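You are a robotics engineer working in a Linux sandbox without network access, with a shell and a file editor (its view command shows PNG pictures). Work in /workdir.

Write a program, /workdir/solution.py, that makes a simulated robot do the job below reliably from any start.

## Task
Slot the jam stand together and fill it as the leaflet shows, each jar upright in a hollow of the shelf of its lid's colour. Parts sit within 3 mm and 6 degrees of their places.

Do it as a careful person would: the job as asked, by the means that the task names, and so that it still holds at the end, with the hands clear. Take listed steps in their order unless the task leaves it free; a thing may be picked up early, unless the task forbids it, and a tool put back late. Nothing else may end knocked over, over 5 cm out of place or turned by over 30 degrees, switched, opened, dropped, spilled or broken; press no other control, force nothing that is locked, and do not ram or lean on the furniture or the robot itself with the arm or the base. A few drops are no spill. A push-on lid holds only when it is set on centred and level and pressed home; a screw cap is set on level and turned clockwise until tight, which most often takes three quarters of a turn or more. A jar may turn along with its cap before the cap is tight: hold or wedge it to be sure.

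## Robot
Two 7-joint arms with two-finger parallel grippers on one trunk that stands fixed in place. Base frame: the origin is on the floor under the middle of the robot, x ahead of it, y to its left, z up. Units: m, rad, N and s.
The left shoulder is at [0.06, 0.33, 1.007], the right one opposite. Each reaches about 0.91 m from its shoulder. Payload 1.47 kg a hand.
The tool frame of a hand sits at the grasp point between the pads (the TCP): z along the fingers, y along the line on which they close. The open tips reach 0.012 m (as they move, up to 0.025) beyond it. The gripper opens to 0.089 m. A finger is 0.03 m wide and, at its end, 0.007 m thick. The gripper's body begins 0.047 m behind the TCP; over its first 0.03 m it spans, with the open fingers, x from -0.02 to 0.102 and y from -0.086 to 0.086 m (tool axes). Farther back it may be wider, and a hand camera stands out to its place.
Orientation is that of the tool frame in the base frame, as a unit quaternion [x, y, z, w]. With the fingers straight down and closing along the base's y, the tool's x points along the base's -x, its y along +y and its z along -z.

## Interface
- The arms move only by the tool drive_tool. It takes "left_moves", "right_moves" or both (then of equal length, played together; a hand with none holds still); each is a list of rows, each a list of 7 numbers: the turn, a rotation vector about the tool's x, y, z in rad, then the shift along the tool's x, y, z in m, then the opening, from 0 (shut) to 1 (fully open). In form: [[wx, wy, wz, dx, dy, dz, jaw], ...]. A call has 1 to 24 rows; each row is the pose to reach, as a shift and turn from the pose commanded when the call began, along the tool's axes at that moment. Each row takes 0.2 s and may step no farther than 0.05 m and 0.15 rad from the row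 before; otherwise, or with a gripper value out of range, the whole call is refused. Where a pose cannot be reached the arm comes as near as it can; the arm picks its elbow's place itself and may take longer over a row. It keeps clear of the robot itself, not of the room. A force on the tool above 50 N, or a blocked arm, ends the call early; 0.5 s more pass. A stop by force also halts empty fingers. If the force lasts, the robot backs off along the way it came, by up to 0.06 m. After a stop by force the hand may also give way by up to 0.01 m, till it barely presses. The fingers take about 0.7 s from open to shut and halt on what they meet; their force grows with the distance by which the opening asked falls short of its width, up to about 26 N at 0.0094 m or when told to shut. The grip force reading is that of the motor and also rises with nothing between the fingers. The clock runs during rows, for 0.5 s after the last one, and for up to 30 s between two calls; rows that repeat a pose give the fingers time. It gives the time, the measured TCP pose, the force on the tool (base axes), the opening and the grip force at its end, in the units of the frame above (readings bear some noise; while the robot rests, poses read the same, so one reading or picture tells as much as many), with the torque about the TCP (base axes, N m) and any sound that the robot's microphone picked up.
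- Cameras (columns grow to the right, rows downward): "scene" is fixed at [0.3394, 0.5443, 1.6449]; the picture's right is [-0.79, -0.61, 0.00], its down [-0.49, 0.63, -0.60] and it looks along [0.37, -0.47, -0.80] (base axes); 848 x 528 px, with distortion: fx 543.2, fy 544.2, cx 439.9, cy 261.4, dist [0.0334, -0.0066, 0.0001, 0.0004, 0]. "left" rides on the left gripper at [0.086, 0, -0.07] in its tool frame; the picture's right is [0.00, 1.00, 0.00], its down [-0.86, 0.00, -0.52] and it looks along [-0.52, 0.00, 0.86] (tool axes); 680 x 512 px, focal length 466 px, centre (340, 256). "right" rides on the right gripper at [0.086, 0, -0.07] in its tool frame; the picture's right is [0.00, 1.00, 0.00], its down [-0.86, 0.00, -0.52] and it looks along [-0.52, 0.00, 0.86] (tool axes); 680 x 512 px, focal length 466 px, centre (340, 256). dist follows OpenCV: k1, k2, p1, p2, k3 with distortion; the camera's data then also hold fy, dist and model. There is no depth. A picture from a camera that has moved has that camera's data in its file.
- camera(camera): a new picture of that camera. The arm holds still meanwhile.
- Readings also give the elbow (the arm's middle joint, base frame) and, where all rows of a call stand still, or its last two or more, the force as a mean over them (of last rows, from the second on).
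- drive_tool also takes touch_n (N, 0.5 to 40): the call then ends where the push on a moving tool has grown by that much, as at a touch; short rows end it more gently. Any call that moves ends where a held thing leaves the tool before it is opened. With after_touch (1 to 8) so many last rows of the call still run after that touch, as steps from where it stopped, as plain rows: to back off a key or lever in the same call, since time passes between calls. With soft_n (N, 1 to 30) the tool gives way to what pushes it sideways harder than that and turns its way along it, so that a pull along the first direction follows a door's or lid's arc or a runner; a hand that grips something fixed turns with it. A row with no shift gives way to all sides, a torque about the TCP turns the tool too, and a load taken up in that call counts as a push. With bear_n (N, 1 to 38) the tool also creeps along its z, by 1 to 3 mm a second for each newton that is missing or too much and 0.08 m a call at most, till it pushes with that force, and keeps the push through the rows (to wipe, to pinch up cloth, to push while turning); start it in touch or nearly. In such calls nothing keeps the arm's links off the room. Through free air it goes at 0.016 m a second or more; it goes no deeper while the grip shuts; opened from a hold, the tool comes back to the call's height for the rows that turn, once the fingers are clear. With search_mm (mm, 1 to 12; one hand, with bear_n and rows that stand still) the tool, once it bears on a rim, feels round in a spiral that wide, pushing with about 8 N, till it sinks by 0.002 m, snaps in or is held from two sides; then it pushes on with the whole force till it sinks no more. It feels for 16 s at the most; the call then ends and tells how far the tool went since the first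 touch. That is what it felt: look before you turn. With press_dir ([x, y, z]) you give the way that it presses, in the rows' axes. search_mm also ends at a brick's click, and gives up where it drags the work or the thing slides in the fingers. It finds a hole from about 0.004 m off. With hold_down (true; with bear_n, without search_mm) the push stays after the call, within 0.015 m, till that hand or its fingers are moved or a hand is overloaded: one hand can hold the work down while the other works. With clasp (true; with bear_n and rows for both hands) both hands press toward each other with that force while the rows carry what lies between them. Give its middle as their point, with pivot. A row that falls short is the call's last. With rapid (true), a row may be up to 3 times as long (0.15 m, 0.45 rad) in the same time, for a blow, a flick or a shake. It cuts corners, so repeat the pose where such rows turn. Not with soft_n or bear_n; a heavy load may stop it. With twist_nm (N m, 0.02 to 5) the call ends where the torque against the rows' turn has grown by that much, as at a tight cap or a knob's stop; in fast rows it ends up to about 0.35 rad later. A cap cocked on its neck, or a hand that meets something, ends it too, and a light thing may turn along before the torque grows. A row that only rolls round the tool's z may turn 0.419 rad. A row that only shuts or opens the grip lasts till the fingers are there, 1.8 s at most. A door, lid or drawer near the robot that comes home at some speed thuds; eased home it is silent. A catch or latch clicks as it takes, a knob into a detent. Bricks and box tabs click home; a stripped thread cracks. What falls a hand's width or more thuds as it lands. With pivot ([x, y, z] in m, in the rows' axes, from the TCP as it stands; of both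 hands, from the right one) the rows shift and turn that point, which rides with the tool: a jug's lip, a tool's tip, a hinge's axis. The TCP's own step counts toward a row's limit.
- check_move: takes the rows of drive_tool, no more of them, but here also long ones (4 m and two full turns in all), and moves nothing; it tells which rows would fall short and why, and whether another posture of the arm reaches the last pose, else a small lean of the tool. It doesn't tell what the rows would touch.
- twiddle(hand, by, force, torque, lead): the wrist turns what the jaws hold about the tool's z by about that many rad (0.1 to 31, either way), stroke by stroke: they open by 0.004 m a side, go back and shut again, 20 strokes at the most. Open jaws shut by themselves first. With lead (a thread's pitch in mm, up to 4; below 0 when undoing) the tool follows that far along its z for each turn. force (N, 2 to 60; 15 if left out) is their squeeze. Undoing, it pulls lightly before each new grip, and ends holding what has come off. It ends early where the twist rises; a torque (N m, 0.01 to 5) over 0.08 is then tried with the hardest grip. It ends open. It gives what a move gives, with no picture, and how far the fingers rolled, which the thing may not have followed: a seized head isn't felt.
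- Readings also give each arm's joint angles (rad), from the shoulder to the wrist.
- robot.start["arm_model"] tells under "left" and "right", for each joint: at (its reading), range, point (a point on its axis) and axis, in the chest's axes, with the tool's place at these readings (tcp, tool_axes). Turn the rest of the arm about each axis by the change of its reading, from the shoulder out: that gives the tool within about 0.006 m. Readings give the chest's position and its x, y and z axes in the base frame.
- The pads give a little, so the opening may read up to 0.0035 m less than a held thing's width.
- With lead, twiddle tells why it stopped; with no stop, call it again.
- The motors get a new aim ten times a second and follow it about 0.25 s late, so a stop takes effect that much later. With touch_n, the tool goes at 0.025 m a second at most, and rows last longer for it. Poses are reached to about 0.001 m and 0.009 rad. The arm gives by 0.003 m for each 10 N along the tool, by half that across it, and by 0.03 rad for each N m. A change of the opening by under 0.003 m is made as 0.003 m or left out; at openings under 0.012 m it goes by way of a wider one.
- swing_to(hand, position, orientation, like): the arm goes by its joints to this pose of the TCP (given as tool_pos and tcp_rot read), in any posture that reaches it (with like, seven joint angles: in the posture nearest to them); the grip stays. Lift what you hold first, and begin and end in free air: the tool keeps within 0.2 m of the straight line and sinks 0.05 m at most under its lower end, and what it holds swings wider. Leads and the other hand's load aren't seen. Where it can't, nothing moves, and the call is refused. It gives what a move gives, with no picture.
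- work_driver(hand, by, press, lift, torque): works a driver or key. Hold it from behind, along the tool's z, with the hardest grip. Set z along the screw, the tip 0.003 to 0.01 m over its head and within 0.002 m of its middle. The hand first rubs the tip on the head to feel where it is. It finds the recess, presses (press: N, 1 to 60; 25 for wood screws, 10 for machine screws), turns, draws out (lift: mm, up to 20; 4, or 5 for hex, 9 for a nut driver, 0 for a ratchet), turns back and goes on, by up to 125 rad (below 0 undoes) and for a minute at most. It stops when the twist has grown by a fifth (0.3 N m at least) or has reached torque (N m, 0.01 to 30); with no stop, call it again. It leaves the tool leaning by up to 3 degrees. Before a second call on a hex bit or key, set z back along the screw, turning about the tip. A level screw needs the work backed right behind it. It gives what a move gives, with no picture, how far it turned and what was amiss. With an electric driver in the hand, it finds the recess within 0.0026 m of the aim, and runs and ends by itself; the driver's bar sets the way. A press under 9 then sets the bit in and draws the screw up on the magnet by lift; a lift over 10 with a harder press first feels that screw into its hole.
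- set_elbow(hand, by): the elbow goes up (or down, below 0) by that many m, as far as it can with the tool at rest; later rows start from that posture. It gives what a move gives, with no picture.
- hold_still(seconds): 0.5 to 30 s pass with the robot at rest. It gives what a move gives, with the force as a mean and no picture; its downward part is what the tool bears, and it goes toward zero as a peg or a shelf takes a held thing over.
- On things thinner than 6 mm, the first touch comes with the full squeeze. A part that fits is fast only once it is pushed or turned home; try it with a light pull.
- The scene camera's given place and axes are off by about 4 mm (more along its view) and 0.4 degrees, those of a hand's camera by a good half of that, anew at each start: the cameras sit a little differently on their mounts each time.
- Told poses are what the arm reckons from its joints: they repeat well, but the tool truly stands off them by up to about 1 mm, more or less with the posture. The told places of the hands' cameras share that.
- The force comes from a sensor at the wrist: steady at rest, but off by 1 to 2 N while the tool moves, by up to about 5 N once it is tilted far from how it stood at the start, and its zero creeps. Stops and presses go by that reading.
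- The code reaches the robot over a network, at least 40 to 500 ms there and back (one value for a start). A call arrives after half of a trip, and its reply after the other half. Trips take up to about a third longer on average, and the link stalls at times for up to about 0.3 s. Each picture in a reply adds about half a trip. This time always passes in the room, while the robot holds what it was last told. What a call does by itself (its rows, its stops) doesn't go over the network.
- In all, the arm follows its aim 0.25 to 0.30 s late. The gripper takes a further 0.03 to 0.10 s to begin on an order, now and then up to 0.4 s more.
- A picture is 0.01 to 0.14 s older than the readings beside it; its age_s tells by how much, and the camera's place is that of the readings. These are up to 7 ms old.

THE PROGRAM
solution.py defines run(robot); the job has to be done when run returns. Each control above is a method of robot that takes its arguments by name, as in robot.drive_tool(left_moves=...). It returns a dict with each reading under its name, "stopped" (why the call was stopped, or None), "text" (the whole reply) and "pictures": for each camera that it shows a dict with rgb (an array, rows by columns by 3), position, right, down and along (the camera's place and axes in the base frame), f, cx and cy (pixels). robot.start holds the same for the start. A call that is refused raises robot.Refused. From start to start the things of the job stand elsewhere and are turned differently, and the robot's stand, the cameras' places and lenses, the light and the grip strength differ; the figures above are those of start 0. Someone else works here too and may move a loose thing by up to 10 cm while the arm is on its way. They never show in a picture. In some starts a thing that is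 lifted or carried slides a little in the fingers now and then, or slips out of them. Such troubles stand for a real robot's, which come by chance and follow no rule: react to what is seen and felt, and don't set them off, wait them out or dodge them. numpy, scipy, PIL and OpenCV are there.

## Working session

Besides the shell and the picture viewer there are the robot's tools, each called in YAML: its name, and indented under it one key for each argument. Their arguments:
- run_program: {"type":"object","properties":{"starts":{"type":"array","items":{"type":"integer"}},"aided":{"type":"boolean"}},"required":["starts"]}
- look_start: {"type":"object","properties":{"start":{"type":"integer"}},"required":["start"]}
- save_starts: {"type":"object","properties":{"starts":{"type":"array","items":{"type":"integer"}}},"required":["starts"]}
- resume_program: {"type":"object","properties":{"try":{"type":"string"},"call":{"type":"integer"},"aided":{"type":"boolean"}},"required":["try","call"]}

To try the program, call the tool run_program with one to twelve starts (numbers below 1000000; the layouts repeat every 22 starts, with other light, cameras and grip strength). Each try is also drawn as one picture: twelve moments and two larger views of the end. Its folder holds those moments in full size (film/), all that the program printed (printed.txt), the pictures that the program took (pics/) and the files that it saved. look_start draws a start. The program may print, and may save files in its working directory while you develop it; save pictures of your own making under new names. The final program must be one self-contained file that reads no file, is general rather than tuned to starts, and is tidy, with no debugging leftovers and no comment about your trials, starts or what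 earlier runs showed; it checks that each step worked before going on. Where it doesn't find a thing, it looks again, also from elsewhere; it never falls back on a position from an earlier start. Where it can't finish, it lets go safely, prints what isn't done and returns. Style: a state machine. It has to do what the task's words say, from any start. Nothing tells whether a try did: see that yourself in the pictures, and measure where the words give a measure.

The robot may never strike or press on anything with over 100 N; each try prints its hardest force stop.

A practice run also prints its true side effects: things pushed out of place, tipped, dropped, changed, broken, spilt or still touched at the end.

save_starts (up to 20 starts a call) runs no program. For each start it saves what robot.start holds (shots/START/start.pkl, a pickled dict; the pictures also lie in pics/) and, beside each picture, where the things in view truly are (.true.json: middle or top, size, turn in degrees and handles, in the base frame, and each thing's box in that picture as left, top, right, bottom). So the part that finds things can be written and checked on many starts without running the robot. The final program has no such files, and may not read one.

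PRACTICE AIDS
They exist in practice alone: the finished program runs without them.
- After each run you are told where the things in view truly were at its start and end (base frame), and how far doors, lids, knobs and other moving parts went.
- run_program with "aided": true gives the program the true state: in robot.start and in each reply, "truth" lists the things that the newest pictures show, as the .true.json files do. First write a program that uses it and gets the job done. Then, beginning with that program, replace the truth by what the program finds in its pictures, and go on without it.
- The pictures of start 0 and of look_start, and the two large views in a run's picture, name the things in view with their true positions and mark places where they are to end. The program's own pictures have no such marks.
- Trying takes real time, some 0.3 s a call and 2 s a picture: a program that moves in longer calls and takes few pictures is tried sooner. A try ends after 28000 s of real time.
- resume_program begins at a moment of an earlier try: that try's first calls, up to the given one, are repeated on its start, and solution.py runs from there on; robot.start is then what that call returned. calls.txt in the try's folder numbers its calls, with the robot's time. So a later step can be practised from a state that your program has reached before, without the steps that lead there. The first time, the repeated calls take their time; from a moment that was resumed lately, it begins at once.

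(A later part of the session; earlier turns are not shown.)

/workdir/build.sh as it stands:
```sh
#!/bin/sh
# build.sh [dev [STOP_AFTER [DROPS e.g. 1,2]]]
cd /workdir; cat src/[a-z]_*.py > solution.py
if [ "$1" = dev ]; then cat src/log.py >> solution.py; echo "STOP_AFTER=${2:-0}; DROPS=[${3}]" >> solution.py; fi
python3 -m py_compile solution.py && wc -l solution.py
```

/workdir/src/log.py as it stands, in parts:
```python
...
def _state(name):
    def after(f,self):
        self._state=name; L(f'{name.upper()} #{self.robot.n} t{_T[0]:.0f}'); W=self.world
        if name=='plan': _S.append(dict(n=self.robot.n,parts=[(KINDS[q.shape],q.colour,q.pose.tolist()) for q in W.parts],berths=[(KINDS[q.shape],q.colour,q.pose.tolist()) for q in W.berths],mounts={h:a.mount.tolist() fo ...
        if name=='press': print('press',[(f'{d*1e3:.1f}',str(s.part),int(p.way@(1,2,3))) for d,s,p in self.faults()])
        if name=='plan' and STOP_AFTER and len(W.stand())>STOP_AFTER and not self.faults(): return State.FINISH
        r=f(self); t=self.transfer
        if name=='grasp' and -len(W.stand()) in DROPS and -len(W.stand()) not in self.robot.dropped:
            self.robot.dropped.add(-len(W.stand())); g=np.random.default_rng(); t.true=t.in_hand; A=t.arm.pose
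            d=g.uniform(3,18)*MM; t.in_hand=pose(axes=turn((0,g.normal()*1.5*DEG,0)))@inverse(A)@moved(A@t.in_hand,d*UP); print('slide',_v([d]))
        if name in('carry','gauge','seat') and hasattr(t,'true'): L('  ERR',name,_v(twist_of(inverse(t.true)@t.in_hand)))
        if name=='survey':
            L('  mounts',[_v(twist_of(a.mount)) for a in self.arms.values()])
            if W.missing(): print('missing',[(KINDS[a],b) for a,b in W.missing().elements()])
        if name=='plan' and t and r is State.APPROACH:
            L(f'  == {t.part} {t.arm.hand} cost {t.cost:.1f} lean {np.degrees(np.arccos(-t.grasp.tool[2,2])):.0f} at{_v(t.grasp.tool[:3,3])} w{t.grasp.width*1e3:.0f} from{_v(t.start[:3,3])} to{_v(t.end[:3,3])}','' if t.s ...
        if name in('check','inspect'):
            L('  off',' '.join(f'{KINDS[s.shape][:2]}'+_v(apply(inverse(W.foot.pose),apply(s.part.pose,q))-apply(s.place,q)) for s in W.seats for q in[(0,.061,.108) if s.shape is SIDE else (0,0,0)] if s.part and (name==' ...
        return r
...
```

```bash
cd /workdir; grep -h "ERR seat" runs/041_start*/log.txt | cut -c10- | tr '\n' ' '; sed -i 's/d=g.uniform(3,18)\*MM;/d=g.uniform(2,7 if t.part.shape is SHELF else 20)*MM;/' src/log.py; ./build.sh dev 0 -3,-4,-5,-6,-7,-8,-9,-10,-11,-12,-13,-14; sed -i "s/print('slide',_v(\[d\]))/L('!! slide',_v([d]))/" src/log.py solution.py
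```

```text
t [-8.3 0.2 -0.6 0.1 0.3 0.7] t [0.1 0.2 -0.2 -0.0 -0.6 -1.7] t [-0.9 -0.2 0.2 0.0 0.1 0.1] t [16.0 -0.1 -0.1 0.0 0.4 -0.6] t [-3.0 -0.0 -0.4 -0.0 -0.3 -0.7] t [-5.1 -0.1 0.0 0.0 -0.5 0.6] t [-1.7 -0.2 0.0 -0.0 -0.0 0.0] t [-51.1 -0.5 1.7 0.0 -1.8 5.0] t [-2.4 -0.2 0.2 0.0 -0.1 0.2] t [3.4 -0.1 0.1 -0.0 -0.3 1.5] t [-4.4 -0.1 -0.2 0.0 -0.1 0.1] t [-0.5 -0.2 -0.1 0.0 -0.8 1.1] t [2.5 -0.1 -0.0 0.0 -0.1 0.2] t [-0.7 -0.1 -0.1 0.0 -0.7 0.8] 2189 solution.py
```

run_program:
  starts: [132,135,137,141,147,150]
  aided: true

```text
start 132: the program ran to its end; ended at 1153 s after 590 calls; force stops 0; side effects: none; picture: runs/042_start132/film.png
truly, at the start (base frame, m): slate foot middle [0.741, -0.071, 0.76], turned -13.0 degrees; stepped side middle [0.715, 0.163, 0.815], turned -99.0 degrees; stepped side middle [0.709, 0.119, 0.815], turned -99.0 degrees; red jar shelf middle [0.741, 0.329, 0.768], turned -9.0 degrees; red jam jar middle [0.632, -0.265, 0.776], turned -94.0 degrees; red jam jar middle [0.678, -0.384, 0.776], turned -134.0 degrees; red jam jar middle [0.736, -0.33, 0.776], turned -174.0 degrees; orange jar shelf middle [0.754, 0.416, 0.768], turned -9.0 degrees; orange jam jar middle [0.628, -0.323, 0.776], turned -54.0 degrees; orange jam jar middle [0.686, -0.268, 0.776], turned -94.0 degrees; orange jam jar middle [0.732, -0.388, 0.776], turned -134.0 degrees; purple jar shelf middle [0.727, 0.242, 0.768], turned -9.0 degrees; purple jam jar middle [0.625, -0.381, 0.776], turned -14.0 degrees; purple jam jar middle [0.682, -0.326, 0.776], turned -54.0 degrees; purple jam jar middle [0.746, -0.265, 0.776], turned -77.0 degrees; rimmed jar board middle [0.682, -0.326, 0.756], turned -94.0 degrees
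truly, at the end (base frame, m): slate foot middle [0.741, -0.071, 0.76], turned -13.0 degrees; stepped side middle [0.647, -0.05, 0.816], turned -13.0 degrees; stepped side middle [0.834, -0.093, 0.816], turned -13.0 degrees; red jar shelf middle [0.727, -0.131, 0.811], turned -13.0 degrees; red jam jar middle [0.783, -0.144, 0.831], turned -152.0 degrees; red jam jar middle [0.671, -0.118, 0.831], turned -87.0 degrees; red jam jar middle [0.727, -0.131, 0.831], turned -126.0 degrees; orange jar shelf middle [0.741, -0.072, 0.839], turned -13.0 degrees; orange jam jar middle [0.798, -0.085, 0.859], turned -112.0 degrees; orange jam jar middle [0.741, -0.072, 0.859], turned -62.0 degrees; orange jam jar middle [0.684, -0.059, 0.859], turned -39.0 degrees; purple jar shelf middle [0.755, -0.012, 0.867], turned -13.0 degrees; purple jam jar middle [0.755, -0.012, 0.887], turned -28.0 degrees; purple jam jar middle [0.698, 0.001, 0.888], turned -171.0 degrees; purple jam jar middle [0.811, -0.025, 0.887], turned -46.0 degrees
#62 SEAT: the side has slid in the fingers
#84 CHECK: the stand is not where it was
#112 CARRY: the side has slid in the fingers
#153 CHECK: the side is not where it was put
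#175 press [('1.9', 'side', 1)]
#175 press [('1.9', 'side', 1)]
#175 press [('1.9', 'side', 1)]
#206 press [('1.9', 'side', 1)]
#206 press [('1.9', 'side', 1)]
#206 press [('1.9', 'side', 1)]
#332 press [('1.6', 'red shelf', -3), ('1.3', 'red shelf', -3)]
#589 The stand is built and filled.
#590 t 1152.1 MB 507

start 135: the program ran to its end; ended at 890 s after 500 calls; force stops 0; side effects: none; picture: runs/042_start135/film.png
truly, at the start (base frame, m): slate foot middle [0.621, -0.042, 0.76], turned -82.0 degrees; stepped side middle [0.562, 0.169, 0.815], turned -82.0 degrees; stepped side middle [0.568, 0.125, 0.815], turned -82.0 degrees; red jar shelf middle [0.539, 0.336, 0.768], turned 8.0 degrees; red jam jar middle [0.606, -0.229, 0.776], turned -90.0 degrees; red jam jar middle [0.661, -0.344, 0.776], turned -130.0 degrees; red jam jar middle [0.715, -0.286, 0.776], turned -170.0 degrees; orange jar shelf middle [0.527, 0.423, 0.768], turned 8.0 degrees; orange jam jar middle [0.607, -0.287, 0.776], turned -50.0 degrees; orange jam jar middle [0.66, -0.228, 0.776], turned -90.0 degrees; orange jam jar middle [0.721, -0.351, 0.776], turned 76.0 degrees; purple jar shelf middle [0.551, 0.249, 0.768], turned 8.0 degrees; purple jam jar middle [0.607, -0.345, 0.776], turned -10.0 degrees; purple jam jar middle [0.661, -0.286, 0.776], turned -50.0 degrees; purple jam jar middle [0.714, -0.228, 0.776], turned -90.0 degrees; rimmed jar board middle [0.661, -0.286, 0.756], turned -89.0 degrees
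truly, at the end (base frame, m): slate foot middle [0.621, -0.042, 0.76], turned -82.0 degrees; stepped side middle [0.607, 0.053, 0.816], turned -82.0 degrees; red jar shelf middle [0.56, -0.051, 0.811], turned -82.0 degrees; orange jar shelf middle [0.621, -0.042, 0.839], turned -82.0 degrees; purple jar shelf middle [0.681, -0.033, 0.867], turned -82.0 degrees
#127 press [('1.3', 'purple shelf', -3)]
#189 press [('1.4', 'orange shelf', -3)]
#428 APPROACH: the red jar is not where it was
#499 The stand is built and filled.
#500 t 889.6 MB 507

start 137: the program ran to its end; ended at 760 s after 470 calls; force stops 0; side effects: none; picture: runs/042_start137/film.png
truly, at the start (base frame, m): slate foot middle [0.656, -0.126, 0.76], turned 166.0 degrees; stepped side middle [0.709, 0.089, 0.815], turned -94.0 degrees; stepped side middle [0.706, 0.044, 0.815], turned -94.0 degrees; red jar shelf middle [0.72, 0.257, 0.768], turned -4.0 degrees; red jam jar middle [0.596, -0.315, 0.776], turned -92.0 degrees; red jam jar middle [0.647, -0.433, 0.776], turned -132.0 degrees; red jam jar middle [0.702, -0.376, 0.776], turned -172.0 degrees; orange jar shelf middle [0.726, 0.344, 0.768], turned -4.0 degrees; orange jam jar middle [0.594, -0.373, 0.776], turned -52.0 degrees; orange jam jar middle [0.65, -0.317, 0.776], turned -92.0 degrees; orange jam jar middle [0.701, -0.434, 0.776], turned -132.0 degrees; purple jar shelf middle [0.714, 0.169, 0.768], turned -4.0 degrees; purple jam jar middle [0.593, -0.431, 0.776], turned -12.0 degrees; purple jam jar middle [0.648, -0.375, 0.776], turned -52.0 degrees; purple jam jar middle [0.704, -0.318, 0.776], turned -92.0 degrees; rimmed jar board middle [0.648, -0.375, 0.756], turned -92.0 degrees
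truly, at the end (base frame, m): slate foot middle [0.656, -0.126, 0.76], turned 166.0 degrees; stepped side middle [0.563, -0.103, 0.816], turned 166.0 degrees; stepped side middle [0.75, -0.15, 0.816], turned 166.0 degrees; red jar shelf middle [0.671, -0.067, 0.811], turned -14.0 degrees; red jam jar middle [0.671, -0.067, 0.831], turned -46.0 degrees; red jam jar middle [0.615, -0.054, 0.831], turned -71.0 degrees; red jam jar middle [0.728, -0.082, 0.831], turned -111.0 degrees; orange jar shelf middle [0.656, -0.126, 0.839], turned -14.0 degrees; orange jam jar middle [0.713, -0.141, 0.859], turned -125.0 degrees; orange jam jar middle [0.657, -0.127, 0.859], turned -31.0 degrees; orange jam jar middle [0.6, -0.111, 0.859], turned -57.0 degrees; purple jar shelf middle [0.641, -0.185, 0.867], turned -14.0 degrees; purple jam jar middle [0.585, -0.171, 0.887], turned -11.0 degrees; purple jam jar middle [0.698, -0.199, 0.887], turned -66.0 degrees; purple jam jar middle [0.641, -0.185, 0.887], turned -106.0 degrees
#213 press [('1.8', 'red shelf', -3), ('2.0', 'red shelf', -3)]
#469 The stand is built and filled.
#470 t 760.1 MB 505

start 141: the program ran to its end; ended at 826 s after 460 calls; force stops 0; side effects: none; picture: runs/042_start141/film.png
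truly, at the start (base frame, m): slate foot middle [0.726, -0.036, 0.76], turned -95.0 degrees; stepped side middle [0.725, 0.186, 0.815], turned -86.0 degrees; stepped side middle [0.728, 0.141, 0.815], turned -86.0 degrees; red jar shelf middle [0.713, 0.353, 0.768], turned 4.0 degrees; red jam jar middle [0.613, -0.231, 0.776], turned -83.0 degrees; red jam jar middle [0.681, -0.339, 0.776], turned -123.0 degrees; red jam jar middle [0.728, -0.275, 0.776], turned -163.0 degrees; orange jar shelf middle [0.707, 0.441, 0.768], turned 4.0 degrees; orange jam jar middle [0.621, -0.289, 0.776], turned -43.0 degrees; orange jam jar middle [0.667, -0.224, 0.776], turned -83.0 degrees; orange jam jar middle [0.735, -0.333, 0.776], turned -123.0 degrees; purple jar shelf middle [0.719, 0.266, 0.768], turned 4.0 degrees; purple jam jar middle [0.628, -0.346, 0.776], turned -3.0 degrees; purple jam jar middle [0.674, -0.282, 0.776], turned -43.0 degrees; purple jam jar middle [0.721, -0.218, 0.776], turned -83.0 degrees; copper hopper middle [0.18, -0.788, 0.773], turned 136.0 degrees
truly, at the end (base frame, m): slate foot middle [0.726, -0.036, 0.76], turned -95.0 degrees; stepped side middle [0.734, 0.059, 0.816], turned -94.0 degrees; stepped side middle [0.718, -0.132, 0.816], turned -95.0 degrees; red jar shelf middle [0.665, -0.032, 0.812], turned 85.0 degrees; red jam jar middle [0.66, -0.089, 0.832], turned -73.0 degrees; red jam jar middle [0.668, 0.026, 0.832], turned -126.0 degrees; red jam jar middle [0.665, -0.032, 0.832], turned -137.0 degrees; orange jar shelf middle [0.726, -0.036, 0.839], turned -94.0 degrees; orange jam jar middle [0.726, -0.037, 0.859], turned 103.0 degrees; orange jam jar middle [0.73, 0.022, 0.859], turned -87.0 degrees; purple jar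 shelf middle [0.787, -0.041, 0.867], turned 85.0 degrees; purple jam jar middle [0.791, 0.017, 0.887], turned -20.0 degrees; purple jam jar middle [0.782, -0.1, 0.887], turned -62.0 degrees; purple jam jar middle [0.787, -0.041, 0.887], turned -43.0 degrees
#459 The stand is built and filled.
#460 t 825.3 MB 507

start 147: the program ran to its end; ended at 849 s after 484 calls; force stops 0; side effects: none; picture: runs/042_start147/film.png
truly, at the start (base frame, m): slate foot middle [0.605, -0.444, 0.76], turned -120.0 degrees; stepped side middle [0.7, -0.241, 0.815], turned -131.0 degrees; stepped side middle [0.671, -0.275, 0.815], turned -131.0 degrees; red jar shelf middle [0.809, -0.113, 0.768], turned -41.0 degrees; red jam jar middle [0.402, -0.54, 0.776], turned -121.0 degrees; red jam jar middle [0.389, -0.667, 0.776], turned -161.0 degrees; red jam jar middle [0.465, -0.645, 0.776], turned 159.0 degrees; orange jar shelf middle [0.866, -0.047, 0.768], turned -41.0 degrees; orange jam jar middle [0.372, -0.59, 0.776], turned -81.0 degrees; orange jam jar middle [0.448, -0.568, 0.776], turned -121.0 degrees; orange jam jar middle [0.435, -0.695, 0.776], turned -161.0 degrees; purple jar shelf middle [0.752, -0.18, 0.768], turned -41.0 degrees; purple jam jar middle [0.342, -0.639, 0.776], turned -41.0 degrees; purple jam jar middle [0.418, -0.618, 0.776], turned -81.0 degrees; purple jam jar middle [0.495, -0.596, 0.776], turned -121.0 degrees; rimmed jar board middle [0.418, -0.618, 0.756], turned -121.0 degrees
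truly, at the end (base frame, m): slate foot middle [0.605, -0.444, 0.76], turned -120.0 degrees; stepped side middle [0.653, -0.361, 0.816], turned -119.0 degrees; stepped side middle [0.558, -0.528, 0.816], turned -119.0 degrees; red jar shelf middle [0.552, -0.414, 0.811], turned -120.0 degrees; red jam jar middle [0.581, -0.364, 0.831], turned 149.0 degrees; red jam jar middle [0.552, -0.415, 0.831], turned -176.0 degrees; red jam jar middle [0.524, -0.464, 0.831], turned 69.0 degrees; orange jar shelf middle [0.605, -0.444, 0.839], turned -120.0 degrees; orange jam jar middle [0.576, -0.494, 0.859], turned 54.0 degrees; orange jam jar middle [0.606, -0.444, 0.859], turned -151.0 degrees; orange jam jar middle [0.633, -0.394, 0.859], turned 139.0 degrees; purple jar shelf middle [0.658, -0.474, 0.868], turned -120.0 degrees; purple jam jar middle [0.658, -0.474, 0.888], turned 169.0 degrees; purple jam jar middle [0.629, -0.525, 0.887], turned 145.0 degrees; purple jam jar middle [0.687, -0.424, 0.888], turned 120.0 degrees; rimmed jar board middle [0.418, -0.618, 0.756], turned -121.0 degrees
#33 missing [('jar', 'purple')]
#231 press [('1.2', 'red shelf', -3)]
#483 The stand is built and filled.
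#484 t 848.8 MB 505

start 150: the program ran to its end; ended at 861 s after 464 calls; force stops 0; side effects: none; picture: runs/042_start150/film.png
truly, at the start (base frame, m): slate foot middle [0.547, -0.414, 0.76], turned -124.0 degrees; stepped side middle [0.718, -0.242, 0.815], turned -116.0 degrees; stepped side middle [0.698, -0.282, 0.815], turned -116.0 degrees; red jar shelf middle [0.792, -0.091, 0.768], turned -26.0 degrees; red jam jar middle [0.419, -0.539, 0.776], turned -121.0 degrees; red jam jar middle [0.405, -0.667, 0.776], turned -161.0 degrees; red jam jar middle [0.481, -0.645, 0.776], turned 159.0 degrees; orange jar shelf middle [0.83, -0.012, 0.768], turned -26.0 degrees; orange jam jar middle [0.389, -0.589, 0.776], turned -81.0 degrees; orange jam jar middle [0.466, -0.568, 0.776], turned -121.0 degrees; orange jam jar middle [0.451, -0.695, 0.776], turned -161.0 degrees; purple jar shelf middle [0.753, -0.17, 0.768], turned -26.0 degrees; purple jam jar middle [0.359, -0.638, 0.776], turned -41.0 degrees; purple jam jar middle [0.435, -0.617, 0.776], turned -81.0 degrees; purple jam jar middle [0.512, -0.596, 0.776], turned -121.0 degrees; rimmed jar board middle [0.435, -0.617, 0.756], turned -121.0 degrees
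truly, at the end (base frame, m): slate foot middle [0.547, -0.414, 0.76], turned -124.0 degrees; stepped side middle [0.601, -0.334, 0.816], turned -124.0 degrees; stepped side middle [0.493, -0.493, 0.816], turned -124.0 degrees; red jar shelf middle [0.497, -0.379, 0.811], turned -124.0 degrees; red jam jar middle [0.53, -0.331, 0.831], turned -94.0 degrees; red jam jar middle [0.497, -0.379, 0.831], turned 0.0 degrees; red jam jar middle [0.464, -0.428, 0.831], turned 168.0 degrees; orange jar shelf middle [0.547, -0.414, 0.839], turned -124.0 degrees; orange jam jar middle [0.548, -0.414, 0.859], turned 170.0 degrees; orange jam jar middle [0.579, -0.366, 0.859], turned 174.0 degrees; orange jam jar middle [0.515, -0.461, 0.859], turned -45.0 degrees; purple jar shelf middle [0.598, -0.448, 0.868], turned -124.0 degrees; purple jam jar middle [0.565, -0.497, 0.887], turned 13.0 degrees; purple jam jar middle [0.598, -0.448, 0.888], turned 139.0 degrees; purple jam jar middle [0.631, -0.4, 0.888], turned 10.0 degrees; rimmed jar board middle [0.435, -0.617, 0.756], turned -121.0 degrees
#32 missing [('jar', 'purple')]
#463 The stand is built and filled.
#464 t 860.3 MB 505
```

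```bash
cd /workdir && ls && wc -l src/*.py && cat build.sh
```

```text
__pycache__
bench.py
br.sh
build.sh
ed.py
held.py
layouts.pkl
lg.sh
mont.py
moves.py
old
pics
pl.py
pr.sh
pv.py
res.sh
runs
score.py
seats.py
shots
shots.py
solution.py
src
start0
tl.py
tmp
util.py
vt.py
   291 src/a_core.py
   152 src/b_parts.py
   265 src/c_vision.py
   242 src/d_plan.py
    34 src/dev.py
   170 src/e_arm.py
   359 src/f_world.py
   606 src/g_job.py
   103 src/log.py
    74 src/t1.py
     8 src/t2.py
    31 src/t3.py
    38 src/t4.py
  2373 total
#!/bin/sh
# build.sh [dev [STOP_AFTER [DROPS e.g. 1,2]]]
cd /workdir; cat src/[a-z]_*.py > solution.py
if [ "$1" = dev ]; then cat src/log.py >> solution.py; echo "STOP_AFTER=${2:-0}; DROPS=[${3}]" >> solution.py; fi
python3 -m py_compile solution.py && wc -l solution.py
```

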